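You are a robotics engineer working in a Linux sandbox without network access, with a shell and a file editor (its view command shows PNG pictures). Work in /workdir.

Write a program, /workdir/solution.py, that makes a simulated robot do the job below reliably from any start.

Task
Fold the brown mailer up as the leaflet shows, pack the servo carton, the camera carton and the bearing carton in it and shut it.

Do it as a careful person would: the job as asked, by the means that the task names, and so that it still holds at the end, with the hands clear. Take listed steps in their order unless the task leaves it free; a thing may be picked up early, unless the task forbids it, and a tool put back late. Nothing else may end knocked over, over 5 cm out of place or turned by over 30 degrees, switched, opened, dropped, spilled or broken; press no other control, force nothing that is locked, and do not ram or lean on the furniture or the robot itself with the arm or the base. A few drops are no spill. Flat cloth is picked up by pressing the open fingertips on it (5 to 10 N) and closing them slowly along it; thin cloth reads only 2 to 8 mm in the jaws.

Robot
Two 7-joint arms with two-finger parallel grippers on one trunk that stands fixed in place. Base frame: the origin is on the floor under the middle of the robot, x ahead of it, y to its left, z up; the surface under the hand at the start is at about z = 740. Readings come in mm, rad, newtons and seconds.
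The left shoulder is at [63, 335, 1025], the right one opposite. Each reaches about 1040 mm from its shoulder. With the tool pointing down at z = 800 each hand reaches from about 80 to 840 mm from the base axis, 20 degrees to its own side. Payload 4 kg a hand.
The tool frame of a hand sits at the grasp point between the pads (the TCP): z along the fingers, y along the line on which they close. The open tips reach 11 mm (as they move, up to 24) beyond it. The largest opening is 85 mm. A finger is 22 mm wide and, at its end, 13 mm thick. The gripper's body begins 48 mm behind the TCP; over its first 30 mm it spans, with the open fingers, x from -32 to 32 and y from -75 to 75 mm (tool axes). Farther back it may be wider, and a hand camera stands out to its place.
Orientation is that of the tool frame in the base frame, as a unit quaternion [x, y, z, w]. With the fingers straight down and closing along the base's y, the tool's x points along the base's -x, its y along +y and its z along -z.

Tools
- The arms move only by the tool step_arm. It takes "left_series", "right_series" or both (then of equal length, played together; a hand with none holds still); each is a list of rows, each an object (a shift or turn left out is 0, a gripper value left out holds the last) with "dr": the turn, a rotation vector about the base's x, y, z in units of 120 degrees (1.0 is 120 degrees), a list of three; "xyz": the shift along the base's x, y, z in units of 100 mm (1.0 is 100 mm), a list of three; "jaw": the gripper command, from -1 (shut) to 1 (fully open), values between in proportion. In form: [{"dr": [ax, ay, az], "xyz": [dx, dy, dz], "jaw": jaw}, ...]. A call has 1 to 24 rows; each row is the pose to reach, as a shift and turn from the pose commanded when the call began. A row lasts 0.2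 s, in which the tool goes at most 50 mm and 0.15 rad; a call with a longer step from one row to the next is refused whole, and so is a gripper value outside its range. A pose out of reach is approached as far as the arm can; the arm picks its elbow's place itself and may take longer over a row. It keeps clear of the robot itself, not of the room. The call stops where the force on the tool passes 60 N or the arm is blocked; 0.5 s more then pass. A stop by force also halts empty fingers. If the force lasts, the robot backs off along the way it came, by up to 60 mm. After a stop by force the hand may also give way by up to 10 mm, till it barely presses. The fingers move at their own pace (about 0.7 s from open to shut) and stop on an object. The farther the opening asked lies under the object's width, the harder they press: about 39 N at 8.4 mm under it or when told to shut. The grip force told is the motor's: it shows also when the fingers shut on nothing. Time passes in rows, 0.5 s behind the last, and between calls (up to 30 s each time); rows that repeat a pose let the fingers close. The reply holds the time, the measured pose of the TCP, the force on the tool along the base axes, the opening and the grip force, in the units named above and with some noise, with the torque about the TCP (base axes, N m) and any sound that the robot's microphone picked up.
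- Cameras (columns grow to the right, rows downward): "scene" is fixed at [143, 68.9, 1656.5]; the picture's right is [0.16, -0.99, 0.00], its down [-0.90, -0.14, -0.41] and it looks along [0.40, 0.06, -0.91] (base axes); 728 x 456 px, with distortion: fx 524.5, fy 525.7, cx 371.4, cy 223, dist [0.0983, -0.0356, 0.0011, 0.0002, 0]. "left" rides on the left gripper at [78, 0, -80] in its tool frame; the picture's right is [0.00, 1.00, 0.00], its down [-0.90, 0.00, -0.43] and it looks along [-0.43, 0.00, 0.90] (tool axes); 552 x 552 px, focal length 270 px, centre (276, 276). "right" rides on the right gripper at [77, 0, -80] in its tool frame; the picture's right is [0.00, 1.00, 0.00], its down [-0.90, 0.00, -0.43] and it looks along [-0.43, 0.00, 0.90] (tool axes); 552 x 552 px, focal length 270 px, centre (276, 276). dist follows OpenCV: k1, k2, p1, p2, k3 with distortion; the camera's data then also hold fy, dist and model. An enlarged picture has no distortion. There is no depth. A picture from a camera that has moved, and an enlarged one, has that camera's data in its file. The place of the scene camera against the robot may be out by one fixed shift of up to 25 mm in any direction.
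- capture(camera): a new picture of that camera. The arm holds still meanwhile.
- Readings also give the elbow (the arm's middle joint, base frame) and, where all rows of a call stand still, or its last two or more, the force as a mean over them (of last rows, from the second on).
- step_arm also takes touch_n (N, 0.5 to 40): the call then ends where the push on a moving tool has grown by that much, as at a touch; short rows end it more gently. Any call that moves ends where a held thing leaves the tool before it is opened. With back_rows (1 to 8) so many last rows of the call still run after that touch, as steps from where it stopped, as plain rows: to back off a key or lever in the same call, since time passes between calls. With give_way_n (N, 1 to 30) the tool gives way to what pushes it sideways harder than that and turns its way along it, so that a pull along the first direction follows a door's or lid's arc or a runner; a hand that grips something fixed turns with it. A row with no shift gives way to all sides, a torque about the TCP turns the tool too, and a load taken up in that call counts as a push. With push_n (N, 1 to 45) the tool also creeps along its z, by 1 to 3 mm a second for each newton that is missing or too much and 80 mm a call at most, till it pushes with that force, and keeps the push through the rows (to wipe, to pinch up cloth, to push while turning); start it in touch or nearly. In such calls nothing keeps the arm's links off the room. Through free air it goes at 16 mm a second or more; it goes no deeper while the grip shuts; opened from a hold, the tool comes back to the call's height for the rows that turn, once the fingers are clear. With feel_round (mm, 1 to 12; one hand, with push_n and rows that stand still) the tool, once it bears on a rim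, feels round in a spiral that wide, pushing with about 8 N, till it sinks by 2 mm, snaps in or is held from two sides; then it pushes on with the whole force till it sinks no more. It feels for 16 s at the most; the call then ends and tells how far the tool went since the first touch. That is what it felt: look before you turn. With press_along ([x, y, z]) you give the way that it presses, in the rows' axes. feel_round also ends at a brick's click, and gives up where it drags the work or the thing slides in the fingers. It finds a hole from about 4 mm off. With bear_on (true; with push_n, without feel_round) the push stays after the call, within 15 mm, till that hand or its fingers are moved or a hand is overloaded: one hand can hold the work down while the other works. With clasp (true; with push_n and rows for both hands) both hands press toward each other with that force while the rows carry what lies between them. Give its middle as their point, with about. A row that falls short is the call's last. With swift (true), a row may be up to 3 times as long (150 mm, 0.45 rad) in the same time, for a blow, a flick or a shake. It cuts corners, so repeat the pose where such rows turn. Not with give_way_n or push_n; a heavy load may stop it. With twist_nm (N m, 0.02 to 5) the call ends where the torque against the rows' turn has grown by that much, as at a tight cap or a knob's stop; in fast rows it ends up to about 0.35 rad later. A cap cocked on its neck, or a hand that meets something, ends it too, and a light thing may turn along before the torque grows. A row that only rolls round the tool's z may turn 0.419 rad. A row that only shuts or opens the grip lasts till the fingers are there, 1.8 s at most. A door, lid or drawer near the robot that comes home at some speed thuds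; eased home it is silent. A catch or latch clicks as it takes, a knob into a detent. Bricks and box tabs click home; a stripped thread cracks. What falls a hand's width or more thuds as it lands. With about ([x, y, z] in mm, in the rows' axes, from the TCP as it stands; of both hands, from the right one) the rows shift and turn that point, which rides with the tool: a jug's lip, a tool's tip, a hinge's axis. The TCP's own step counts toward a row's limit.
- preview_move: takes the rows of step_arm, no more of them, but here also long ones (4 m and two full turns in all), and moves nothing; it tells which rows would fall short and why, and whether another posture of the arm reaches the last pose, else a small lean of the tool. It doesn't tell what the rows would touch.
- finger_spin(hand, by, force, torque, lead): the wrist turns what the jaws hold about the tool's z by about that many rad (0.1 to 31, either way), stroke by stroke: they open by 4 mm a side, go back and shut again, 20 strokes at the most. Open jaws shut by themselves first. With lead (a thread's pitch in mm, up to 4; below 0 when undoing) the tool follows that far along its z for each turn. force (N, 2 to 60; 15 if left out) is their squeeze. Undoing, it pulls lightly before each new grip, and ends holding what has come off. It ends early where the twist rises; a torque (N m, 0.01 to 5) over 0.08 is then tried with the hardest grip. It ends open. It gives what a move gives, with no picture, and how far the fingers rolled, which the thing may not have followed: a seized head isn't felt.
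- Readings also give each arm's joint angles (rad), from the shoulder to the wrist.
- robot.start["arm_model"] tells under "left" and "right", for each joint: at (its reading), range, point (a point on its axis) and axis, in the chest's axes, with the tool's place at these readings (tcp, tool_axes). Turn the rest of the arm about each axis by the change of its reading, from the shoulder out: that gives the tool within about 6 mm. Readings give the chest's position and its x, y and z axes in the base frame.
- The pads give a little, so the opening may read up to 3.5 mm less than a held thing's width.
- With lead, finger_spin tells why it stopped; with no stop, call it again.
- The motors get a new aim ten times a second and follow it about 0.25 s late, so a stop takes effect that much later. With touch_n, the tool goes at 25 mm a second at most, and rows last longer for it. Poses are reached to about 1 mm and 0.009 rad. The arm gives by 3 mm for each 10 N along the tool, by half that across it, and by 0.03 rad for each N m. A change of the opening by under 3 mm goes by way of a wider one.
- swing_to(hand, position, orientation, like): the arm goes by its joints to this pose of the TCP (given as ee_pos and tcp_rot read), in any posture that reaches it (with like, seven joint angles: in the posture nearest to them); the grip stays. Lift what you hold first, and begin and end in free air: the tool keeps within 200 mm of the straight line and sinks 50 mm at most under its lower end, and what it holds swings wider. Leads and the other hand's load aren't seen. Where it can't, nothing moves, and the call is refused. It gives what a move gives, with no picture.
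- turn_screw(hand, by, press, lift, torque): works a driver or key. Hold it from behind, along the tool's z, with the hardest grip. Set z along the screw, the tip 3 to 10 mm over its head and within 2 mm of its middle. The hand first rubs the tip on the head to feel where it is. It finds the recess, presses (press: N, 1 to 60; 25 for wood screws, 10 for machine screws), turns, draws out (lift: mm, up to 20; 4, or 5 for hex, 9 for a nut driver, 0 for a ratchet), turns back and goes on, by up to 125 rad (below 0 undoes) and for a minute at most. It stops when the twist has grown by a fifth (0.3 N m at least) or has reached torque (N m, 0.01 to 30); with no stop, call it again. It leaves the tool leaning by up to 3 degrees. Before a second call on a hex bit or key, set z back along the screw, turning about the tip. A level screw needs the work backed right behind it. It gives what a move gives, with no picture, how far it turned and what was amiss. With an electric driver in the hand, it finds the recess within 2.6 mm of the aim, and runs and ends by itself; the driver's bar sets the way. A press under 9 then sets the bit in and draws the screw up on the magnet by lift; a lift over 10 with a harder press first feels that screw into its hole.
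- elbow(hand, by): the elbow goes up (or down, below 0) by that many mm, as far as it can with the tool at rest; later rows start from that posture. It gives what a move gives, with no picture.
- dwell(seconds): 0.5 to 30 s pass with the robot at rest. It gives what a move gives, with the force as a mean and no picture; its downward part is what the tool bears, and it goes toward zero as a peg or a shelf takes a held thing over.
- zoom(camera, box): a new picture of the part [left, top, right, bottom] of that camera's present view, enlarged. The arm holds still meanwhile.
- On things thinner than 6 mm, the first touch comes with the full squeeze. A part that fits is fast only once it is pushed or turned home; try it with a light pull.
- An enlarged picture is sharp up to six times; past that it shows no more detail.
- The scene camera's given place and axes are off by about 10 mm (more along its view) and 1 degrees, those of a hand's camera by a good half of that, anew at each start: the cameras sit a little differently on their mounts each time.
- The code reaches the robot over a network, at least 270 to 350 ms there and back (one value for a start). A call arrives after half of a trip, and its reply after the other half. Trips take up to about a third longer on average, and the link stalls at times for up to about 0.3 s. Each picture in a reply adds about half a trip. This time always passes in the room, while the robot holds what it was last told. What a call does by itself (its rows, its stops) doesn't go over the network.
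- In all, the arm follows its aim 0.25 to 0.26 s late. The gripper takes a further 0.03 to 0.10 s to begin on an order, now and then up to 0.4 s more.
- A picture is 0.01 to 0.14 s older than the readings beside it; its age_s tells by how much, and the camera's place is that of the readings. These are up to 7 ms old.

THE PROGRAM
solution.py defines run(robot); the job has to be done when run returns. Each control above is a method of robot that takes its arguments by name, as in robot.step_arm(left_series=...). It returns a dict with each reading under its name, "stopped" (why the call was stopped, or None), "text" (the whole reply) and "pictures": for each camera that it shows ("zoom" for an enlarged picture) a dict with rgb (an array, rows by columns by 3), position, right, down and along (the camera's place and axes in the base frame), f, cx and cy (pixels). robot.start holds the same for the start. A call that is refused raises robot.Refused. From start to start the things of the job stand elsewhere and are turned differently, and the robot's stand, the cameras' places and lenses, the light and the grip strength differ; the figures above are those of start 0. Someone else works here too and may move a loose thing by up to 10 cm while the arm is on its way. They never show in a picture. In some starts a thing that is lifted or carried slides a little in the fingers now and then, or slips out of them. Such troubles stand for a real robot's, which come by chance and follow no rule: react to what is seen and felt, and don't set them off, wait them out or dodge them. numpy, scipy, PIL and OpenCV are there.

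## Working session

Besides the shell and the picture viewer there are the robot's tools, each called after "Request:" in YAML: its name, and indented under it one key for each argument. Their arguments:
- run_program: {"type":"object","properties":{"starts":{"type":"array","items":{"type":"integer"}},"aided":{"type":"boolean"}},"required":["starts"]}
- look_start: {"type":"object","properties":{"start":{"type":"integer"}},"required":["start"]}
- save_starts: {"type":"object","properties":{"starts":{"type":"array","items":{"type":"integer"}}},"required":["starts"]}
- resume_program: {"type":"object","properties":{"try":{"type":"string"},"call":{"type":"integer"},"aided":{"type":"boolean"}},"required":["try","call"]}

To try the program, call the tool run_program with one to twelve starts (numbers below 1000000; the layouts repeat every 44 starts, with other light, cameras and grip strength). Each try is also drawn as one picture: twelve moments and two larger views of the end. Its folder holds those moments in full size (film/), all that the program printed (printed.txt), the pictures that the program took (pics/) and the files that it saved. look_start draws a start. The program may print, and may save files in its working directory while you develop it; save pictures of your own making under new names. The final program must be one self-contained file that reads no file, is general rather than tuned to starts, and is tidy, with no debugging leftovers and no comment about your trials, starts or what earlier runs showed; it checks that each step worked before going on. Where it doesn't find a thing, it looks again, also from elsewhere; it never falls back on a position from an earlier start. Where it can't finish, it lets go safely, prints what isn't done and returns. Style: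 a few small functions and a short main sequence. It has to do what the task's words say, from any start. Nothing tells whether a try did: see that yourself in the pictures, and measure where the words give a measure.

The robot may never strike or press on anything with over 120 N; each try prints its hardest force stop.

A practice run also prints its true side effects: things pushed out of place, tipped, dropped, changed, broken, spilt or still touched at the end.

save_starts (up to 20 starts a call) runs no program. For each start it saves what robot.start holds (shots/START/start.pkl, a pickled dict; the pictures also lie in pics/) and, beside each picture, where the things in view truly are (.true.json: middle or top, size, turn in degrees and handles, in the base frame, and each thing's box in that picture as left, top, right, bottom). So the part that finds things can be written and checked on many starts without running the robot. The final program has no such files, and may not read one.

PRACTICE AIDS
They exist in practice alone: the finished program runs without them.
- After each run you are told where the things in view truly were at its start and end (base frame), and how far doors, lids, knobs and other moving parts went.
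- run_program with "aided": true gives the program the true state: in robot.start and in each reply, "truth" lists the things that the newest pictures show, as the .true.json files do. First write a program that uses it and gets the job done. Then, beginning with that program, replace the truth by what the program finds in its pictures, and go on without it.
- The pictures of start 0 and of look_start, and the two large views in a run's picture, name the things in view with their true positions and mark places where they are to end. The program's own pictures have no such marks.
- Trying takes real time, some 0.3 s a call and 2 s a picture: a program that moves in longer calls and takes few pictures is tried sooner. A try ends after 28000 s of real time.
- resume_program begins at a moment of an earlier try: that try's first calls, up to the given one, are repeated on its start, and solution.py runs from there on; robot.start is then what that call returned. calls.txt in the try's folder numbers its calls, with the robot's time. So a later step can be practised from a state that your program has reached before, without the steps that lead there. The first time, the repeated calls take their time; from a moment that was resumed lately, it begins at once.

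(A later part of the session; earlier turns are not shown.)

Request:
run_program:
  starts: [0,4,11,23,29,43]
  aided: true

```text
start 0: the program ran to its end; ended at 843 s after 366 calls; force stops 1, the hardest at 60 N; side effects: none; picture: runs/054_start0/film.png
truly, at the start (base frame, mm): brown mailer middle [421.0, 215.0, 741.0], turned -74.0 degrees; servo carton middle [624.0, -18.0, 750.0], turned 59.0 degrees; brown mailer inside top [425.0, 216.0, 742.0], turned -74.0 degrees; camera carton middle [632.0, -144.0, 748.0], turned -15.0 degrees; bearing carton middle [488.0, -90.0, 748.0], turned -54.0 degrees; brown mailer left back ear middle [468.0, 340.0, 741.0], turned to 0.0 degrees (shut 90.0, open 0.0); brown mailer left lid wing middle [549.0, 356.0, 741.0], turned to 0.0 degrees (shut 90.0, open 0.0); brown mailer back wall middle [499.0, 238.0, 741.0], turned to -0.0 degrees (shut 90.0, open 0.0); brown mailer lid middle [576.0, 260.0, 741.0], turned to -0.0 degrees (shut 90.0, open 0.0); brown mailer left outer wall middle [388.0, 328.0, 741.0], turned to -0.0 degrees (shut 90.0, open 0.0); brown mailer left wall top middle [379.0, 360.0, 741.0], turned to -0.0 degrees (shut 90.0, open 0.0); brown mailer left inner wall middle [370.0, 391.0, 741.0], turned to -0.0 degrees (shut 90.0, open 0.0); brown mailer tuck flap middle [650.0, 282.0, 741.0], turned to -0.0 degrees (shut 90.0, open 0.0); pin cap middle [460.0, 518.0, 752.0], turned 90.0 degrees; gear cover middle [588.0, 528.0, 756.0], turned -90.0 degrees; brown mailer left front ear middle [315.0, 295.0, 741.0], turned to -0.0 degrees (shut 90.0, open 0.0)
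truly, at the end (base frame, mm): brown mailer middle [547.0, 192.0, 792.0], turned -88.0 degrees; servo carton middle [675.0, -44.0, 750.0], turned 100.0 degrees; brown mailer inside top [548.0, 192.0, 788.0], turned -88.0 degrees; camera carton middle [632.0, -144.0, 748.0], turned -15.0 degrees; bearing carton middle [496.0, -104.0, 748.0], turned -77.0 degrees; brown mailer front wall middle [569.0, 193.0, 848.0], turned to 88.1 degrees (shut 90.0, open 0.0); brown mailer left outer wall middle [573.0, 281.0, 796.0], turned to 89.6 degrees (shut 90.0, open 0.0); brown mailer right front ear middle [575.0, 108.0, 825.0], turned to 86.3 degrees (shut 90.0, open 0.0); brown mailer right wall top middle [593.0, 58.0, 797.0], turned to 1.2 degrees (shut 90.0, open 0.0); brown mailer right outer wall middle [571.0, 83.0, 795.0], turned to 40.4 degrees (shut 90.0, open 0.0); brown mailer right inner wall middle [623.0, 47.0, 801.0], turned to 27.1 degrees (shut 90.0, open 0.0); brown mailer lid middle [663.0, 197.0, 750.0], turned to 9.8 degrees (shut 90.0, open 0.0); brown mailer left lid wing middle [659.0, 296.0, 750.0], turned to 0.2 degrees (shut 90.0, open 0.0); brown mailer right lid wing middle [667.0, 97.0, 751.0], turned to 3.5 degrees (shut 90.0, open 0.0); brown mailer tuck flap middle [738.0, 200.0, 763.0], turned to -0.7 degrees (shut 90.0, open 0.0); blue plug middle [578.0, -285.0, 745.0], turned -90.0 degrees
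truly, parts that move: brown mailer left back ear turns from 90 (shut) to 0 (open) degrees: 0 at the start, -0.6 to 147.1 on the way, 89.4 at the end; brown mailer left lid wing turns from 90 (shut) to 0 (open) degrees: 0 at the start, 0 to 0.2 on the way, 0.2 at the end; brown mailer back wall turns from 90 (shut) to 0 (open) degrees: -0 at the start, -0.1 to 85.2 on the way, 82.7 at the end; brown mailer lid turns from 90 (shut) to 0 (open) degrees: -0 at the start, -0.1 to 27.2 on the way, 9.8 at the end; brown mailer left outer wall turns from 90 (shut) to 0 (open) degrees: -0 at the start, -0.1 to 90.5 on the way, 89.6 at the end; brown mailer left wall top turns from 90 (shut) to 0 (open) degrees: -0 at the start, -2.6 to 83 on the way, 81 at the end; brown mailer left inner wall turns from 90 (shut) to 0 (open) degrees: -0 at the start, -0 to 126.3 on the way, 98.3 at the end; brown mailer tuck flap turns from 90 (shut) to 0 (open) degrees: -0 at the start, -42.4 to 88.4 on the way, -0.7 at the end
raise_back: the tuck crease stands at 17 degrees
lock_side: the left hand falls short of its aim
lock_side: the mailer is not seen
lock_side: the mailer is not seen
debug stop

start 4: the program ran to its end; ended at 294 s after 119 calls; force stops 0; side effects: spares mailer is still touched; picture: runs/054_start4/film.png
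truly, at the start (base frame, mm): brown mailer middle [341.0, 227.0, 741.0], turned -120.0 degrees; servo carton middle [385.0, -72.0, 750.0], turned 44.0 degrees; brown mailer inside top [344.0, 225.0, 742.0], turned -120.0 degrees; camera carton middle [481.0, -74.0, 748.0], turned 68.0 degrees; bearing carton middle [609.0, -19.0, 748.0], turned -126.0 degrees; gear cover middle [488.0, 528.0, 756.0], turned -90.0 degrees; brown mailer left inner wall middle [433.0, 385.0, 741.0], turned to -0.0 degrees (shut 90.0, open 0.0); right claw finger middle [482.0, 612.0, 764.0], turned -90.0 degrees; brown mailer left wall top middle [417.0, 357.0, 741.0], turned to -0.0 degrees (shut 90.0, open 0.0); leaflet middle [747.0, 261.0, 873.0], turned -94.0 degrees; parts board middle [410.0, 570.0, 747.0], turned -90.0 degrees; brown mailer left back ear middle [464.0, 279.0, 741.0], turned to 0.0 degrees (shut 90.0, open 0.0); brown mailer left outer wall middle [400.0, 329.0, 741.0], turned to -0.0 degrees (shut 90.0, open 0.0); pin cap middle [360.0, 518.0, 752.0], turned 90.0 degrees; brown mailer left lid wing middle [531.0, 231.0, 741.0], turned to 0.0 degrees (shut 90.0, open 0.0); gear arm middle [360.0, 595.0, 757.0], turned -90.0 degrees
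truly, at the end (base frame, mm): brown mailer middle [341.0, 227.0, 741.0], turned -120.0 degrees; servo carton middle [361.0, -101.0, 750.0], turned 23.0 degrees; brown mailer inside top [345.0, 225.0, 742.0], turned -120.0 degrees; camera carton middle [652.0, -116.0, 748.0], turned 96.0 degrees; bearing carton middle [656.0, -7.0, 748.0], turned -166.0 degrees; brown mailer back wall middle [412.0, 186.0, 741.0], turned to 0.0 degrees (shut 90.0, open 0.0); brown mailer left back ear middle [464.0, 279.0, 741.0], turned to 0.0 degrees (shut 90.0, open 0.0); brown mailer left outer wall middle [401.0, 329.0, 741.0], turned to 0.0 degrees (shut 90.0, open 0.0); brown mailer front wall middle [271.0, 268.0, 741.0], turned to 0.0 degrees (shut 90.0, open 0.0); brown mailer lid middle [481.0, 145.0, 741.0], turned to -0.0 degrees (shut 90.0, open 0.0); brown mailer right back ear middle [356.0, 95.0, 741.0], turned to 0.0 degrees (shut 90.0, open 0.0); brown mailer left wall top middle [418.0, 357.0, 741.0], turned to -0.0 degrees (shut 90.0, open 0.0); brown mailer right outer wall middle [282.0, 126.0, 741.0], turned to 0.0 degrees (shut 90.0, open 0.0); brown mailer right front ear middle [219.0, 176.0, 741.0], turned to 0.0 degrees (shut 90.0, open 0.0); brown mailer left front ear middle [326.0, 359.0, 741.0], turned to 0.0 degrees (shut 90.0, open 0.0); brown mailer left lid wing middle [532.0, 231.0, 741.0], turned to 0.0 degrees (shut 90.0, open 0.0)
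truly, parts that move: brown mailer left inner wall turns from 90 (shut) to 0 (open) degrees: -0 at the start, -0 to -0 on the way, -0 at the end; brown mailer left wall top turns from 90 (shut) to 0 (open) degrees: -0 at the start, -0 to -0 on the way, -0 at the end; brown mailer left back ear turns from 90 (shut) to 0 (open) degrees: 0 at the start, 0 to 0 on the way, 0 at the end; brown mailer left outer wall turns from 90 (shut) to 0 (open) degrees: -0 at the start, -0 to -0 on the way, 0 at the end; brown mailer left lid wing turns from 90 (shut) to 0 (open) degrees: 0 at the start, 0 to 0 on the way, 0 at the end; brown mailer left front ear turns from 90 (shut) to 0 (open) degrees: -0 at the start, -0 to -0 on the way, 0 at the end; brown mailer front wall turns from 90 (shut) to 0 (open) degrees: 0 at the start, 0 to 0 on the way, 0 at the end; brown mailer back wall turns from 90 (shut) to 0 (open) degrees: -0 at the start, -0 to -0 on the way, 0 at the end
raise_front: the right hand falls short of its aim
raise_front: the right hand falls short of its aim
raise_front: the right hand falls short of its aim
raise_front: the right hand falls short of its aim
debug stop

start 11: the program ran to its end; ended at 1000 s after 427 calls; force stops 0; side effects: spares mailer is still touched; picture: runs/054_start11/film.png
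truly, at the start (base frame, mm): brown mailer middle [430.0, 94.0, 741.0], turned 93.0 degrees; servo carton middle [550.0, -186.0, 750.0], turned 18.0 degrees; brown mailer inside top [426.0, 94.0, 742.0], turned 93.0 degrees; camera carton middle [359.0, -189.0, 748.0], turned -173.0 degrees; bearing carton middle [459.0, -183.0, 748.0], turned -26.0 degrees; blue lead middle [471.0, -415.0, 742.0]; blue plug middle [578.0, -385.0, 745.0], turned -90.0 degrees; blue plug middle [578.0, -445.0, 745.0], turned -90.0 degrees; brown mailer front wall middle [512.0, 98.0, 741.0], turned to 0.0 degrees (shut 90.0, open 0.0); brown mailer right outer wall middle [425.0, 211.0, 741.0], turned to -0.0 degrees (shut 90.0, open 0.0); red plug middle [579.0, -524.0, 746.0], turned -90.0 degrees; brown mailer right front ear middle [505.0, 204.0, 741.0], turned to -0.0 degrees (shut 90.0, open 0.0); brown mailer back wall middle [349.0, 90.0, 741.0], turned to 0.0 degrees (shut 90.0, open 0.0); brown mailer right wall top middle [423.0, 244.0, 741.0], turned to -0.0 degrees (shut 90.0, open 0.0); brown mailer right back ear middle [346.0, 196.0, 741.0], turned to 0.0 degrees (shut 90.0, open 0.0); brown mailer right inner wall middle [422.0, 276.0, 741.0], turned to -0.0 degrees (shut 90.0, open 0.0)
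truly, at the end (base frame, mm): brown mailer middle [478.0, 147.0, 741.0], turned -83.0 degrees; servo carton middle [550.0, -186.0, 750.0], turned 18.0 degrees; brown mailer inside top [482.0, 147.0, 742.0], turned -83.0 degrees; camera carton middle [359.0, -189.0, 748.0], turned -173.0 degrees; bearing carton middle [459.0, -205.0, 748.0], turned 3.0 degrees; brown mailer front wall middle [424.0, 140.0, 771.0], turned to 85.4 degrees (shut 90.0, open 0.0); brown mailer back wall middle [531.0, 154.0, 771.0], turned to 84.7 degrees (shut 90.0, open 0.0); brown mailer right front ear middle [458.0, 59.0, 772.0], turned to 88.5 degrees (shut 90.0, open 0.0); brown mailer right back ear middle [520.0, 66.0, 772.0], turned to 85.6 degrees (shut 90.0, open 0.0); brown mailer right outer wall middle [492.0, 38.0, 761.0], turned to 40.4 degrees (shut 90.0, open 0.0); brown mailer left inner wall middle [467.0, 227.0, 772.0], turned to 87.2 degrees (shut 90.0, open 0.0); brown mailer lid middle [537.0, 155.0, 851.0], turned to 1.6 degrees (shut 90.0, open 0.0); brown mailer left outer wall middle [466.0, 233.0, 772.0], turned to 89.5 degrees (shut 90.0, open 0.0); brown mailer left front ear middle [436.0, 226.0, 772.0], turned to 89.4 degrees (shut 90.0, open 0.0); brown mailer left back ear middle [498.0, 235.0, 772.0], turned to 89.4 degrees (shut 90.0, open 0.0); brown mailer left wall top middle [467.0, 231.0, 802.0], turned to 92.1 degrees (shut 90.0, open 0.0)
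truly, parts that move: brown mailer front wall turns from 90 (shut) to 0 (open) degrees: 0 at the start, 0 to 145.2 on the way, 85.4 at the end; brown mailer right outer wall turns from 90 (shut) to 0 (open) degrees: -0 at the start, -1.4 to 88.3 on the way, 40.4 at the end; brown mailer right front ear turns from 90 (shut) to 0 (open) degrees: -0 at the start, -14.3 to 150.1 on the way, 88.5 at the end; brown mailer back wall turns from 90 (shut) to 0 (open) degrees: 0 at the start, 0 to 88.5 on the way, 84.7 at the end; brown mailer right wall top turns from 90 (shut) to 0 (open) degrees: -0 at the start, -3 to 13.7 on the way, 0.8 at the end; brown mailer right back ear turns from 90 (shut) to 0 (open) degrees: 0 at the start, -6.6 to 147.9 on the way, 85.6 at the end; brown mailer right inner wall turns from 90 (shut) to 0 (open) degrees: -0 at the start, -0 to 73.7 on the way, 26.4 at the end; brown mailer left inner wall turns from 90 (shut) to 0 (open) degrees: -0 at the start, -0 to 127.8 on the way, 87.2 at the end
lock_side: the left hand falls short of its aim
lock_side: the left hand falls short of its aim
lock_side: the left hand falls short of its aim
lock_side: the left hand falls short of its aim
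debug stop

start 23: the program ran to its end; ended at 406 s after 165 calls; force stops 0; side effects: spares mailer left inner is still touched; picture: runs/054_start23/film.png
truly, at the start (base frame, mm): brown mailer middle [438.0, 60.0, 741.0], turned -85.0 degrees; servo carton middle [554.0, -95.0, 750.0], turned 123.0 degrees; brown mailer inside top [442.0, 61.0, 742.0], turned -85.0 degrees; camera carton middle [341.0, -119.0, 748.0], turned 94.0 degrees; bearing carton middle [658.0, -139.0, 748.0], turned -28.0 degrees; blue plug middle [528.0, -385.0, 745.0], turned -90.0 degrees; blue plug middle [528.0, -445.0, 745.0], turned -90.0 degrees; brown mailer right inner wall middle [453.0, -122.0, 741.0], turned to -0.0 degrees (shut 90.0, open 0.0); blue lead middle [421.0, -415.0, 742.0]; brown mailer right wall top middle [450.0, -90.0, 741.0], turned to -0.0 degrees (shut 90.0, open 0.0); brown mailer right back ear middle [526.0, -39.0, 741.0], turned to 0.0 degrees (shut 90.0, open 0.0); brown mailer left outer wall middle [428.0, 178.0, 741.0], turned to -0.0 degrees (shut 90.0, open 0.0); brown mailer left wall top middle [426.0, 211.0, 741.0], turned to -0.0 degrees (shut 90.0, open 0.0); brown mailer left inner wall middle [423.0, 243.0, 741.0], turned to -0.0 degrees (shut 90.0, open 0.0); brown mailer right outer wall middle [447.0, -57.0, 741.0], turned to -0.0 degrees (shut 90.0, open 0.0); brown mailer right lid wing middle [607.0, -26.0, 741.0], turned to 0.0 degrees (shut 90.0, open 0.0)
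truly, at the end (base frame, mm): brown mailer middle [449.0, 60.0, 741.0], turned -83.0 degrees; servo carton middle [567.0, -155.0, 750.0], turned 94.0 degrees; brown mailer inside top [453.0, 61.0, 743.0], turned -83.0 degrees; camera carton middle [321.0, -125.0, 748.0], turned 114.0 degrees; bearing carton middle [658.0, -139.0, 748.0], turned -28.0 degrees; brown mailer left inner wall middle [426.0, 241.0, 741.0], turned to 0.6 degrees (shut 90.0, open 0.0); brown mailer left wall top middle [430.0, 209.0, 741.0], turned to -0.5 degrees (shut 90.0, open 0.0); brown mailer left outer wall middle [434.0, 177.0, 741.0], turned to -0.0 degrees (shut 90.0, open 0.0); brown mailer left front ear middle [381.0, 158.0, 770.0], turned to -7.4 degrees (shut 90.0, open 0.0); brown mailer left back ear middle [515.0, 176.0, 741.0], turned to 0.1 degrees (shut 90.0, open 0.0); brown mailer front wall middle [397.0, 53.0, 771.0], turned to 87.5 degrees (shut 90.0, open 0.0); brown mailer right front ear middle [408.0, -53.0, 770.0], turned to -7.4 degrees (shut 90.0, open 0.0); brown mailer right outer wall middle [465.0, -56.0, 741.0], turned to 0.0 degrees (shut 90.0, open 0.0); pin cap middle [410.0, 418.0, 752.0], turned 90.0 degrees; brown mailer left lid wing middle [597.0, 180.0, 741.0], turned to 0.1 degrees (shut 90.0, open 0.0); brown mailer right wall top middle [469.0, -89.0, 741.0], turned to 0.0 degrees (shut 90.0, open 0.0)
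truly, parts that move: brown mailer right inner wall turns from 90 (shut) to 0 (open) degrees: -0 at the start, -0 to -0 on the way, -0 at the end; brown mailer right wall top turns from 90 (shut) to 0 (open) degrees: -0 at the start, -0 to -0 on the way, 0 at the end; brown mailer right back ear turns from 90 (shut) to 0 (open) degrees: 0 at the start, 0 to 0 on the way, 0 at the end; brown mailer left outer wall turns from 90 (shut) to 0 (open) degrees: -0 at the start, -0 to 0.1 on the way, -0 at the end; brown mailer left wall top turns from 90 (shut) to 0 (open) degrees: -0 at the start, -0.7 to -0 on the way, -0.5 at the end; brown mailer left inner wall turns from 90 (shut) to 0 (open) degrees: -0 at the start, -0 to 0.7 on the way, 0.6 at the end; brown mailer right outer wall turns from 90 (shut) to 0 (open) degrees: -0 at the start, -0 to 0.2 on the way, 0 at the end; brown mailer right lid wing turns from 90 (shut) to 0 (open) degrees: 0 at the start, 0 to 0 on the way, 0 at the end
raise_front: the front crease stands at 66 degrees
raise_front: the front crease stands at 63 degrees
raise_front: the front crease stands at 63 degrees
raise_front: the front crease stands at 64 degrees
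debug stop

start 29: the program ran to its end; ended at 383 s after 136 calls; force stops 0; side effects: spares mailer right side is still touched; picture: runs/054_start29/film.png
truly, at the start (base frame, mm): brown mailer middle [532.0, 154.0, 741.0], turned -168.0 degrees; servo carton middle [631.0, -133.0, 750.0], turned -45.0 degrees; brown mailer inside top [533.0, 150.0, 742.0], turned -168.0 degrees; camera carton middle [621.0, -231.0, 748.0], turned 53.0 degrees; bearing carton middle [714.0, -181.0, 748.0], turned 63.0 degrees; brown mailer front wall middle [515.0, 234.0, 741.0], turned to 0.0 degrees (shut 90.0, open 0.0); brown mailer right front ear middle [411.0, 211.0, 741.0], turned to -0.0 degrees (shut 90.0, open 0.0); brown mailer tuck flap middle [581.0, -79.0, 741.0], turned to -0.0 degrees (shut 90.0, open 0.0); brown mailer right outer wall middle [417.0, 130.0, 741.0], turned to -0.0 degrees (shut 90.0, open 0.0); brown mailer left front ear middle [620.0, 255.0, 741.0], turned to -0.0 degrees (shut 90.0, open 0.0); brown mailer right wall top middle [385.0, 123.0, 741.0], turned to -0.0 degrees (shut 90.0, open 0.0); brown mailer right lid wing middle [468.0, -25.0, 741.0], turned to 0.0 degrees (shut 90.0, open 0.0); brown mailer left outer wall middle [647.0, 179.0, 741.0], turned to -0.0 degrees (shut 90.0, open 0.0); pin cap middle [510.0, 418.0, 752.0], turned 90.0 degrees; brown mailer back wall middle [549.0, 74.0, 741.0], turned to -0.0 degrees (shut 90.0, open 0.0); pin cap middle [445.0, 418.0, 752.0], turned 90.0 degrees
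truly, at the end (base frame, mm): brown mailer middle [535.0, 152.0, 741.0], turned -170.0 degrees; servo carton middle [631.0, -137.0, 750.0], turned -43.0 degrees; brown mailer inside top [536.0, 149.0, 742.0], turned -170.0 degrees; camera carton middle [621.0, -231.0, 748.0], turned 53.0 degrees; bearing carton middle [714.0, -181.0, 748.0], turned 63.0 degrees; brown mailer right outer wall middle [420.0, 131.0, 741.0], turned to -0.1 degrees (shut 90.0, open 0.0); brown mailer right wall top middle [387.0, 125.0, 741.0], turned to 1.3 degrees (shut 90.0, open 0.0); brown mailer right inner wall middle [356.0, 120.0, 742.0], turned to -0.0 degrees (shut 90.0, open 0.0); brown mailer right front ear middle [422.0, 196.0, 770.0], turned to -31.1 degrees (shut 90.0, open 0.0); brown mailer right back ear middle [445.0, 55.0, 741.0], turned to 0.1 degrees (shut 90.0, open 0.0); brown mailer front wall middle [526.0, 203.0, 771.0], turned to 89.5 degrees (shut 90.0, open 0.0); brown mailer left front ear middle [630.0, 227.0, 770.0], turned to -12.8 degrees (shut 90.0, open 0.0); brown mailer back wall middle [550.0, 72.0, 741.0], turned to 0.0 degrees (shut 90.0, open 0.0); brown mailer right lid wing middle [467.0, -25.0, 741.0], turned to 0.1 degrees (shut 90.0, open 0.0); brown mailer left outer wall middle [651.0, 174.0, 741.0], turned to 0.0 degrees (shut 90.0, open 0.0); brown mailer left wall top middle [684.0, 180.0, 741.0], turned to -0.0 degrees (shut 90.0, open 0.0)
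truly, parts that move: brown mailer front wall turns from 90 (shut) to 0 (open) degrees: 0 at the start, 0 to 149.8 on the way, 89.5 at the end; brown mailer right front ear turns from 90 (shut) to 0 (open) degrees: -0 at the start, -56 to -0 on the way, -31.1 at the end; brown mailer tuck flap turns from 90 (shut) to 0 (open) degrees: -0 at the start, -0 to -0 on the way, 0 at the end; brown mailer right outer wall turns from 90 (shut) to 0 (open) degrees: -0 at the start, -0.1 to -0 on the way, -0.1 at the end; brown mailer left front ear turns from 90 (shut) to 0 (open) degrees: -0 at the start, -27.6 to -0 on the way, -12.8 at the end; brown mailer right wall top turns from 90 (shut) to 0 (open) degrees: -0 at the start, -0 to 1.3 on the way, 1.3 at the end; brown mailer right lid wing turns from 90 (shut) to 0 (open) degrees: 0 at the start, 0 to 0.1 on the way, 0.1 at the end; brown mailer left outer wall turns from 90 (shut) to 0 (open) degrees: -0 at the start, -0 to -0 on the way, 0 at the end
raise_front: the front crease stands at 61 degrees
raise_front: the front crease stands at 61 degrees
raise_front: the front crease stands at 62 degrees
raise_front: the front crease stands at 62 degrees
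debug stop

start 43: the program ran to its end; ended at 730 s after 328 calls; force stops 2, the hardest at 60 N; side effects: spares mailer is still touched; picture: runs/054_start43/film.png
truly, at the start (base frame, mm): brown mailer middle [438.0, 196.0, 741.0], turned -77.0 degrees; servo carton middle [563.0, -21.0, 750.0], turned -115.0 degrees; brown mailer inside top [442.0, 197.0, 742.0], turned -77.0 degrees; camera carton middle [697.0, 122.0, 748.0], turned -16.0 degrees; bearing carton middle [671.0, 11.0, 748.0], turned -73.0 degrees; brown mailer left back ear middle [492.0, 318.0, 741.0], turned to 0.0 degrees (shut 90.0, open 0.0); brown mailer left inner wall middle [396.0, 374.0, 741.0], turned to -0.0 degrees (shut 90.0, open 0.0); brown mailer left wall top middle [404.0, 342.0, 741.0], turned to -0.0 degrees (shut 90.0, open 0.0); brown mailer left lid wing middle [573.0, 330.0, 741.0], turned to 0.0 degrees (shut 90.0, open 0.0); brown mailer right inner wall middle [481.0, 18.0, 741.0], turned to -0.0 degrees (shut 90.0, open 0.0); brown mailer left outer wall middle [411.0, 310.0, 741.0], turned to -0.0 degrees (shut 90.0, open 0.0); brown mailer right wall top middle [473.0, 49.0, 741.0], turned to -0.0 degrees (shut 90.0, open 0.0); blue plug middle [628.0, -235.0, 745.0], turned -90.0 degrees; blue lead middle [521.0, -265.0, 742.0]; pin cap middle [510.0, 568.0, 752.0], turned 90.0 degrees; pin cap middle [445.0, 568.0, 752.0], turned 90.0 degrees
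truly, at the end (base frame, mm): brown mailer middle [490.0, 193.0, 741.0], turned -82.0 degrees; servo carton middle [375.0, -54.0, 750.0], turned -63.0 degrees; brown mailer inside top [493.0, 194.0, 742.0], turned -82.0 degrees; camera carton middle [693.0, -69.0, 748.0], turned -82.0 degrees; bearing carton middle [663.0, 10.0, 748.0], turned -76.0 degrees; brown mailer front wall middle [437.0, 186.0, 771.0], turned to 86.7 degrees (shut 90.0, open 0.0); brown mailer back wall middle [547.0, 201.0, 771.0], turned to 76.3 degrees (shut 90.0, open 0.0); brown mailer left front ear middle [447.0, 274.0, 771.0], turned to 85.7 degrees (shut 90.0, open 0.0); brown mailer left back ear middle [513.0, 283.0, 774.0], turned to 86.8 degrees (shut 90.0, open 0.0); brown mailer left outer wall middle [473.0, 309.0, 741.0], turned to 0.2 degrees (shut 90.0, open 0.0); brown mailer lid middle [553.0, 202.0, 850.0], turned to 15.2 degrees (shut 90.0, open 0.0); brown mailer right front ear middle [471.0, 104.0, 771.0], turned to 87.3 degrees (shut 90.0, open 0.0); brown mailer right back ear middle [538.0, 113.0, 774.0], turned to 85.6 degrees (shut 90.0, open 0.0); brown mailer left wall top middle [468.0, 342.0, 741.0], turned to -0.1 degrees (shut 90.0, open 0.0); brown mailer right outer wall middle [506.0, 77.0, 741.0], turned to 0.0 degrees (shut 90.0, open 0.0); brown mailer right lid wing middle [564.0, 103.0, 850.0], turned to 10.0 degrees (shut 90.0, open 0.0)
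truly, parts that move: brown mailer left back ear turns from 90 (shut) to 0 (open) degrees: 0 at the start, -1.1 to 147.2 on the way, 86.8 at the end; brown mailer left inner wall turns from 90 (shut) to 0 (open) degrees: -0 at the start, -0 to 0.8 on the way, 0.2 at the end; brown mailer left wall top turns from 90 (shut) to 0 (open) degrees: -0 at the start, -0.7 to -0 on the way, -0.1 at the end; brown mailer left lid wing turns from 90 (shut) to 0 (open) degrees: 0 at the start, 0 to 0.2 on the way, 0.1 at the end; brown mailer right inner wall turns from 90 (shut) to 0 (open) degrees: -0 at the start, -0.1 to 1.8 on the way, 0.2 at the end; brown mailer left outer wall turns from 90 (shut) to 0 (open) degrees: -0 at the start, -0 to 0.6 on the way, 0.2 at the end; brown mailer right wall top turns from 90 (shut) to 0 (open) degrees: -0 at the start, -0.4 to 1.3 on the way, 0.1 at the end; brown mailer left front ear turns from 90 (shut) to 0 (open) degrees: -0 at the start, -13.1 to 145.3 on the way, 85.7 at the end
raise_front: the front crease stands at 1 degrees
raise_front: the front crease stands at 0 degrees
square_walls: the back crease stands at 77 degrees
square_walls: the back crease stands at 77 degrees
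debug stop
```

```bash
cd /workdir; W=210 dev/lg 054 'FAILED|STOP|places|END|STEP 0|confirm (front|back|tuck)|HEARD'
```

```text
== 054_start0
#0 STEP 0 survey t=0 15:19:21
#19 places [435. 190.  15.] [490. 195.   8.] [-0.5 -7.3 -1.8  0.1  0.   0.3  1.4  0.4  0.2] [-8.5 -1.8 -3.2  0.  -1.   0.2 -0.3  1.4 -0.3] [ 2.6  2.4 -2.7 -0.4  0.1  0.1 -0.3 -0.4 -0.1]
#69  confirm front 25 | Fr 25/25
#86  confirm front 83 | Fr 88/83 LFE -10/-0 RFE -10/-0
#122  confirm tuck 17 | Fr 88/90 Tu 16/17 LFE -10/-0 RFE -10/-0
#122 FAILED the tuck crease stands at 17 degrees [290   7  28] F[ 0 -1  0] [ 5 -9  1] F[-6 -5 23] [-13.  72. -56.  51.  54.  78. 136.] [ 43.  65. -27.  58.  28.  63. 127.]
#136 STOP stopped in row 4 (right hand): the force on the tool passed its limit at 60 N (the readings are from [-25 182 266] F[0 0 0] [ 4 -9  3] F[-2 -3 11]
#150  confirm tuck 29 | Fr 88/92 Tu 27/29 LFE -9/-0 RFE -9/-0
#171  confirm back 78 | Fr 88/88 Ba 78/78 Li 12/12 Tu -4/-3 RFE -9/-0
#253  confirm back 79 | Fr 89/81 Ba 78/79 Li 9/10 LFE 88/92 LBE 87/89 LW 0/5 RFE 86/88 RBE 88/88
#329 HEARD heard: click
#339 FAILED the left hand falls short of its aim [-11  69 133] F[0 1 0] [ -20 -218  138] F[0 1 0] [ -32.   96. -131.  107.  -99. -117.  175.] [ -0.  47. -55.  84.  33.  61. 131.]
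#352 FAILED the mailer is not seen [ -4  14 129] F[1 0 1] [ -18 -220  139] F[0 0 0] [-38.  52. -77. 104.  46.  58. 121.] [  1.  46. -52.  84.  31.  61. 132.]
#365 FAILED the mailer is not seen [ -2  17 133] F[0 0 0] [ -17 -221  139] F[0 0 0] [-39.  52. -77. 103.  46.  58. 123.] [  1.  47. -52.  84.  31.  61. 132.]
#366 END t=838 15:31:53
== 054_start4
#0 STEP 0 survey t=0 15:19:38
#19 places [415. 140.  45.] [465. 145.  12.] [ -2.9  -1.6 -11.8   0.1   0.3   0.1  -0.7  -1.4   0.2] [-0.7 -5.2 17.7 -0.  -0.4  0.2  1.1 -0.6  1.5] [-8.3 -0.2 -5.1  0.1 -0.8  0.9 -0.3  1.1  0.2]
#73 FAILED the right hand falls short of its aim [31 20  1] F[-3  2 24] [-105  -50  107] F[ 0 -1  0] [  8.  36. -13. 128.  26.  18. -13.] [ 52.  56. -50.  68.  41.  73.  53.]
#88 FAILED the right hand falls short of its aim [31 20  1] F[-4  2 23] [-107  -48  102] F[ 0 -1  0] [  4.  37. -19. 128.  35.  20. -22.] [ 57.  52. -36.  67.  30.  69.  59.]
#103 FAILED the right hand falls short of its aim [30 20  1] F[-2  2 24] [-108  -47  103] F[0 0 0] [  4.  37. -19. 128.  35.  20. -22.] [ 57.  52. -36.  67.  30.  70.  59.]
#118 FAILED the right hand falls short of its aim [30 20  1] F[-3  1 24] [-107  -48  103] F[ 0 -1  0] [  4.  37. -18. 128.  35.  19. -22.] [ 57.  52. -36.  67.  30.  70.  59.]
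#119 END t=293 15:22:48
== 054_start11
#0 STEP 0 survey t=0 15:19:21
#19 places [425. 140.   5.] [465. 145.  12.] [-1.1 -0.3 -3.8 -0.2 -0.3  0.4  0.5 -1.1  0.2] [-1.6 -4.4 -0.7  0.2  0.4 -0.3 -0.2  1.   0.6] [  1.6   5.6 -24.5  -1.    0.2  -0.2  -0.7  -0.9   0.5]
#55  confirm front 25 | Fr 25/25
#73  confirm front 85 | Fr 87/85
#123  confirm tuck 29 | Fr 87/87 Tu 27/29
#144  confirm back 82 | Fr 86/87 Ba 83/82 Li 2/3
#226  confirm back 83 | Fr 87/85 Ba 83/83 Li 2/3 LFE 89/90 LBE 90/94 RFE 89/88 RBE 86/88
#297 HEARD heard: click
#301 FAILED the left hand falls short of its aim [-19 183 139] F[ 1  1 -1] [  0 -15   2] F[ 0 -2 23] [ -40.   91. -129.  117. -109. -117.  175.] [ 17.  64. -49.  79.  43.  46. 122.]
#334 HEARD heard: click
#339 FAILED the left hand falls short of its aim [-19 181 141] F[0 0 1] [  0 -16   2] F[ 0 -3 23] [ -40.   90. -129.  116. -109. -117.  176.] [ 19.  63. -46.  79.  39.  45. 123.]
#372 HEARD heard: click
#377 FAILED the left hand falls short of its aim [-19 182 139] F[0 0 0] [  2 -16   2] F[ 0 -4 23] [ -41.   91. -128.  115. -108. -117.  175.] [ 19.  63. -45.  78.  39.  45. 122.]
#426 FAILED the left hand falls short of its aim [-18 180 140] F[ 0  0 -1] [  1 -15   2] F[ 0 -4 23] [ -40.   90. -128.  114. -107. -117.  176.] [ 19.  62. -45.  78.  39.  45. 121.]
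#427 END t=1000 15:35:02
== 054_start23
#0 STEP 0 survey t=0 15:19:22
#19 places [405. 140.  25.] [465. 145.  12.] [ 0.6  2.2  3.3 -0.3  0.2  0.5 -0.5  1.7 -0.4] [-0.1 -3.1 -2.8  0.4  0.2 -0.3 -0.1 -0.5  2.2] [-1.5 -7.4 15.7 -0.2 -0.2  0.   0.7 -0.8  0.6]
#69  confirm front 24 | Fr 24/24
#86  confirm front 66 | Fr 85/66
#86 FAILED the front crease stands at 66 degrees [  1 178   2] F[-2  0 23] [-89 -43 105] F[ 0  0 -1] [ 21.  38.  11. 120. -16.  24. -94.] [ 24.  36. -36.  99.  26.  53. 115.]
#112  confirm front 63 | Fr 87/63 LFE -7/-0 RFE -7/-1
#112 FAILED the front crease stands at 63 degrees [  1 179   2] F[-4  2 23] [-84 -44 105] F[-1  0  0] [  13.   38.   -1.  120.    1.   23. -112.] [ 18.  40. -47.  98.  34.  57. 110.]
#138  confirm front 63 | Fr 88/63 LFE -7/-1 RFE -7/-1
#138 FAILED the front crease stands at 63 degrees [  3 179   1] F[-3  1 24] [-83 -45 105] F[0 1 0] [  12.   38.   -2.  119.    2.   23. -112.] [ 18.  40. -47.  98.  35.  57. 109.]
#164  confirm front 64 | Fr 88/64 LFE -7/-1 RFE -7/-1
#164 FAILED the front crease stands at 64 degrees [  2 178   2] F[-2  2 24] [-82 -46 104] F[1 1 0] [  12.   38.   -1.  120.    2.   23. -112.] [ 18.  41. -47.  98.  34.  57. 110.]
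#165 END t=404 15:24:47
== 054_start29
#0 STEP 0 survey t=0 15:19:39
#19 places [430. 140.   5.] [465. 145.  12.] [-0.2  5.1  0.7  0.2 -0.4 -0.1  0.8 -0.1  1.2] [ 2.6  5.7 -3.2 -0.1 -0.2  0.3 -0.5  0.9  1. ] [ 4.4  1.9 -1.9  0.   0.4  0.2 -0.2 -0.6  0. ]
#39  confirm front 28 | Fr 28/28
#57  confirm front 61 | Fr 87/61 LFE -6/-0 RFE -31/-0
#57 FAILED the front crease stands at 61 degrees [-86  44 107] F[0 0 0] [  -2 -133    1] F[-2 -2 23] [  13.   37.    6.   88.   -4.   55. -108.] [ 35.  59. -37.  77.  39.  56. 111.]
#83  confirm front 61 | Fr 89/61 LFE -12/-0 RFE -31/-0
#83 FAILED the front crease stands at 61 degrees [-86  44 106] F[0 1 1] [  -3 -136    0] F[-2 -2 22] [   9.   37.   -1.   88.    1.   55. -111.] [ 33.  61. -40.  77.  42.  57. 109.]
#109  confirm front 62 | Fr 90/62 LFE -13/-0 RFE -31/-0
#109 FAILED the front crease stands at 62 degrees [-82  44 104] F[0 0 0] [  -2 -134    0] F[-3 -4 24] [   9.   37.   -2.   88.    1.   55. -112.] [ 34.  61. -40.  77.  43.  57. 109.]
#135  confirm front 62 | Fr 90/62 LFE -13/-0 RFE -31/-1
#135 FAILED the front crease stands at 62 degrees [-82  47 106] F[0 0 0] [  -1 -132    0] F[-4 -3 23] [   9.   38.   -2.   87.    1.   55. -111.] [ 33.  61. -40.  77.  43.  58. 109.]
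#136 END t=380 15:25:04
== 054_start43
#0 STEP 0 survey t=0 15:19:22
#19 places [435. 190.  15.] [490. 195.   8.] [-0.9 -1.7  1.1  0.5 -0.3 -0.6  0.7 -0.2  0.1] [ 0.3 -0.3 -3.5  0.1  0.8 -0.1 -0.4  0.1  1.5] [ -0.7   6.5 -17.9   0.6  -0.    0.1  -1.   -0.3   0.2]
#79 STOP stopped in row 4 (left hand): the force on the tool passed its limit at 60 N (the readings are from  [34 20  2] F[ 0  1 27] [-119  -29   -2] F[-10  -4   2]
#88  confirm front 1 | 
#88 FAILED the front crease stands at 1 degrees [ 3 19  2] F[3 1 5] [-169  -26   32] F[0 1 1] [  9.  41.  -9. 111.  14.  28. -41.] [ 39.  52. -39.  87.  38.  55. 103.]
#108 STOP stopped in row 6 (left hand): the force on the tool passed its limit at 60 N (the readings are from  [32 19  2] F[-5 -3 48] [-121  -29   -1] F[-5 -3  0]
#118  confirm front 0 | 
#118 FAILED the front crease stands at 0 degrees [ 5 17  2] F[3 0 5] [-169  -23   33] F[ 0  0 -1] [  3.  44. -15. 106.  21.  32. -46.] [ 46.  50. -23.  82.  22.  52. 119.]
#145  confirm front 26 | Fr 26/26
#162  confirm front 85 | Fr 86/85
#199  confirm tuck 26 | Fr 86/86 Tu 23/26
#220  confirm back 80 | Fr 86/86 Ba 76/80 Li 18/8 Tu -7/3 LW 0/4
#301  confirm back 77 | Fr 87/81 Ba 76/77 Li 15/13 LFE 86/92 LBE 87/88 RFE 87/88 RBE 86/88 RW 10/9
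#301 FAILED the back crease stands at 77 degrees [-1 15  2] F[-3  2 24] [ -18 -221  137] F[-1  0  0] [-36.  69. -73. 111.  72.  53. 105.] [ -1.  48. -56.  84.  34.  63. 131.]
#327  confirm back 77 | Fr 87/80 Ba 76/77 Li 15/13 LFE 86/94 LBE 87/88 RFE 87/88 RBE 86/87 RW 10/11
#327 FAILED the back crease stands at 77 degrees [-2 14  2] F[-3  3 24] [ -20 -220  142] F[0 0 0] [-32.  60. -61. 111.  61.  41. 112.] [ -2.  48. -58.  84.  35.  63. 130.]
#328 END t=728 15:29:52
15:35
```

```bash
cd /workdir; ls; ls dev dev/src; wc -l dev/src/*; cat dev/mk; cat dev/src/a_geometry.py
```

```text
__pycache__
dev
pics
runs
shots
solution.py
start0
dev:
base.py
blank.png
col.py
debug.py
e1.py
e2.py
e3.py
e4.py
e5.py
e6.py
e7.py
e8.py
e9.py
lay.py
leaf.png
lg
lib0.py
lib1.py
mk
outl.py
ov.py
p
rect.png
rect.py
s.png
sheet.py
sheet0.png
sheet1.png
sheet2.png
sheet3.png
src
steps.py
steps_050.py
summ.py
t_survey.py
util.py
v1.py
v2.py
v3.py
v4.py
v5.py
v6.py
v7.py
v8.py

dev/src:
a_geometry.py
b_vision.py
c_hands.py
d_plan.py
e_look.py
f_cartons.py
g_fold.py
h_main.py
  174 dev/src/a_geometry.py
  243 dev/src/b_vision.py
  190 dev/src/c_hands.py
  105 dev/src/d_plan.py
   89 dev/src/e_look.py
  122 dev/src/f_cartons.py
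  318 dev/src/g_fold.py
   56 dev/src/h_main.py
 1297 total
#!/usr/bin/env python3
"""mk final | mk [first[:last]] [from=RUN] [fail=N]"""
import sys,glob,pickle,zlib,base64,os,time
os.chdir('/workdir')
src=''.join(open(f).read() for f in sorted(glob.glob('dev/src/*.py')))
args=sys.argv[1:]
if args!=['final']:
    o=dict(a.split('=') for a in args if '=' in a); r=([a for a in args if '=' not in a] or ['0:'])[0].split(':')+['']
    first=int(r[0] or 0); resume=None
    if 'from' in o:
        d=glob.glob('runs/'+o['from']+'*')[0]; n,s=pickle.loads(zlib.decompress(open(d+'/state%02d.pk'%first,'rb').read()))
        resume=(n,base64.b64encode(zlib.compress(pickle.dumps(s))).decode()); print('resume',os.path.basename(d),'call',n)
    src+='\nFIRST, LAST, MAXFAIL = %d, %s, %s\nRESUME = %r\n'%(first,r[1] or None,o.get('fail',3),resume)+open('dev/debug.py').read()
    if 'extra' in o: src+=open(o['extra']).read()
open('solution.py','w').write(src); compile(src,'solution.py','exec'); print(len(src.split('\n')),'lines',time.strftime('%H:%M'))
"""Folds the mailer, packs the three cartons into it and shuts it.

Lengths are in mm and angles in degrees; heights count from the table top. The mailer's own
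frame lies in the middle of its floor, with x toward the lid and y to the left.
"""
import itertools
import re

import cv2
import numpy as np
from scipy.spatial.transform import Rotation

TABLE = np.array([0, 0, 740.0])
SIDE = {'left': 1, 'right': -1}


class Failed(Exception):
    """A step did not work; the text says what is not done."""


# ---------------------------------------------------------------- geometry

def vec(*values):
    return np.array(values, float)


def sin(angle):
    return np.sin(np.radians(angle))


def cos(angle):
    return np.cos(np.radians(angle))


def wrap(angle, period=360):
    return (angle + period / 2) % period - period / 2


def turn(rotation_vector):
    return cv2.Rodrigues(np.radians(vec(*rotation_vector)))[0]


def grid(*axes):
    return np.stack(np.meshgrid(*axes, indexing='ij'), -1).reshape(-1, len(axes)).astype(float)


def place(points, spots):
    """Points of a thing in the base frame, for one (x, y, yaw) of the thing or for many."""
    x, y, yaw = np.moveaxis(np.asarray(spots, float)[..., None], -2, 0)
    px, py, pz = np.asarray(points, float).T
    return np.stack(np.broadcast_arrays(x + cos(yaw) * px - sin(yaw) * py,
                                        y + sin(yaw) * px + cos(yaw) * py, pz), -1)


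def pose(x, y, z, lean_x=0, lean_y=0, azimuth=180, gap=0):
    """A hand's pose: where its fingertips are, the way the tool's back leans, the side its
    camera is on, and the opening of the fingers."""
    return vec(x, y, z, lean_x, lean_y, azimuth, gap)


def shift(x=0, y=0, z=0):
    return vec(x, y, z, 0, 0, 0, 0)


def with_gap(q, gap):
    return vec(*q[:6], gap)


class Frame:
    """The place of a thing on the table."""

    def __init__(self, x, y, yaw):
        self.spot = vec(x, y, yaw)

    def along(self, x, y):
        return place([(x, y, 0)], (0, 0, self.spot[2]))[0, :2]

    def at(self, x, y, z, lean_x=0, lean_y=0, azimuth=180, gap=0):
        """A hand's pose that is given in this frame."""
        return pose(*place([(x, y, z)], self.spot)[0], *self.along(lean_x, lean_y),
                    azimuth + self.spot[2], gap)

    def near(self, spot, mm, degrees):
        error = self.spot - spot
        return np.hypot(*error[:2]) < mm and abs(wrap(error[2])) < degrees


# ---------------------------------------------------------------- the mailer

def list_panels():
    """name: (the panel it hangs on, the way it points, how far out its crease is, outline)"""
    def scaled(points, sx, sy):
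        return [(sx * x, sy * y) for x, y in points]

    def across(points):
        return points + scaled(points[::-1], 1, -1)

    def lengthwise(points):
        return points + scaled(points[::-1], -1, 1)

    panels = {
        'floor': (None, (0, 0), 0, across([(-51.2, 87.2), (51.2, 87.2)])),
        'front': ('floor', (-1, 0), 51.2, across(
            [(-51.2, 84.6), (-111.8, 84.6), (-111.8, 11.3), (-106, 9.5), (-101.5, 3)])),
        'back': ('floor', (1, 0), 51.2, across([(51.2, 84.6), (111.7, 84.6)])),
        'lid': ('back', (1, 0), 111.7, across([(111.7, 77.7), (211.4, 77.7)])),
        'tuck': ('lid', (1, 0), 211.4, across(
            [(211.4, 72.8), (244, 72.8), (252.5, 70.7), (259.7, 65.7), (264, 59.5), (266, 51)]))}
    ear = [(54.5, 84.6), (55.5, 129), (58.4, 131.4), (94, 131.4), (108.4, 106.8), (109.8, 84.6)]
    wing = [(115, 77.7), (115.5, 84), (119.7, 95.5), (124.9, 103.1), (132.3, 111), (143.1, 120),
            (155.5, 128.8), (187, 128.8), (206, 77.7)]
    for side, s in SIDE.items():
        for name, parent, crease, outline in (
                ('front ear', 'front', 84.6, scaled(ear, -1, 1)),
                ('back ear', 'back', 84.6, ear),
                ('wing', 'lid', 77.7, wing),
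                ('outer', 'floor', 87.2, lengthwise([(52.6, 87.2), (52.6, 147.8)])),
                ('ridge', side + ' outer', 147.8, lengthwise([(48.7, 147.8), (48.7, 153.2)])),
                ('inner', side + ' ridge', 153.2,
                 lengthwise([(48.5, 153.2), (45.5, 212), (10, 212), (8, 214.5)]))):
            panels[f'{side} {name}'] = (parent, (0, s), crease, scaled(outline, 1, s))
    return panels


def rim_of(outline, spacing=7):
    """Points along an outline, each with the direction that points out of it."""
    corners = np.c_[outline, np.ones(len(outline))]
    up = (0, 0, np.sign(cv2.contourArea(np.float32(outline), oriented=True)))
    points, outward = [], []
    for a, b in zip(corners, np.roll(corners, -1, 0)):
        length = np.linalg.norm(b - a)
        count = int(length / spacing)
        points += [a + (b - a) * (k + .5) / count for k in range(count)]
        outward += [np.cross(b - a, up) / length] * count
    return np.array(points), np.array(outward)


PANELS = list_panels()
RIMS = {name: rim_of(panel[3]) for name, panel in PANELS.items()}
CREASES = list(PANELS)[1:]


class Mailer(Frame):
    """The mailer's place and the angles of its creases, with the doubt about each angle."""

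    def __init__(self, x, y, yaw, angles=None):
        super().__init__(x, y, yaw)
        self.angles = dict.fromkeys(CREASES, 0.0) | (angles or {})
        self.doubt = dict.fromkeys(CREASES, .3)

    def expect(self, angles, doubt):
        self.angles.update(angles)
        self.doubt.update(dict.fromkeys(angles, doubt))

    def hinged(self):
        """The turn and shift of each panel from where it lies in the flat blank."""
        moves = {'floor': (np.eye(3), np.zeros(3))}
        for name in CREASES:
            parent, (dx, dy), crease, _ = PANELS[name]
            fold, hinge = turn(vec(dy, -dx, 0) * self.angles[name]), vec(dx * crease, dy * crease, 1)
            turned, shifted = moves[parent]
            moves[name] = turned @ fold, shifted + turned @ (hinge - fold @ hinge)
        return moves

    def outlines(self):
        return [place(np.c_[PANELS[name][3], np.ones(len(PANELS[name][3]))] @ turned.T + shifted, self.spot)
                for name, (turned, shifted) in self.hinged().items()]

    def rim(self, out=0.0, up=0.0):
        """The edge points of all panels in the mailer's frame, moved out of and off each panel."""
        return np.vstack([(RIMS[name][0] + out * RIMS[name][1] + (0, 0, up)) @ turned.T + shifted
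                          for name, (turned, shifted) in self.hinged().items()])
```

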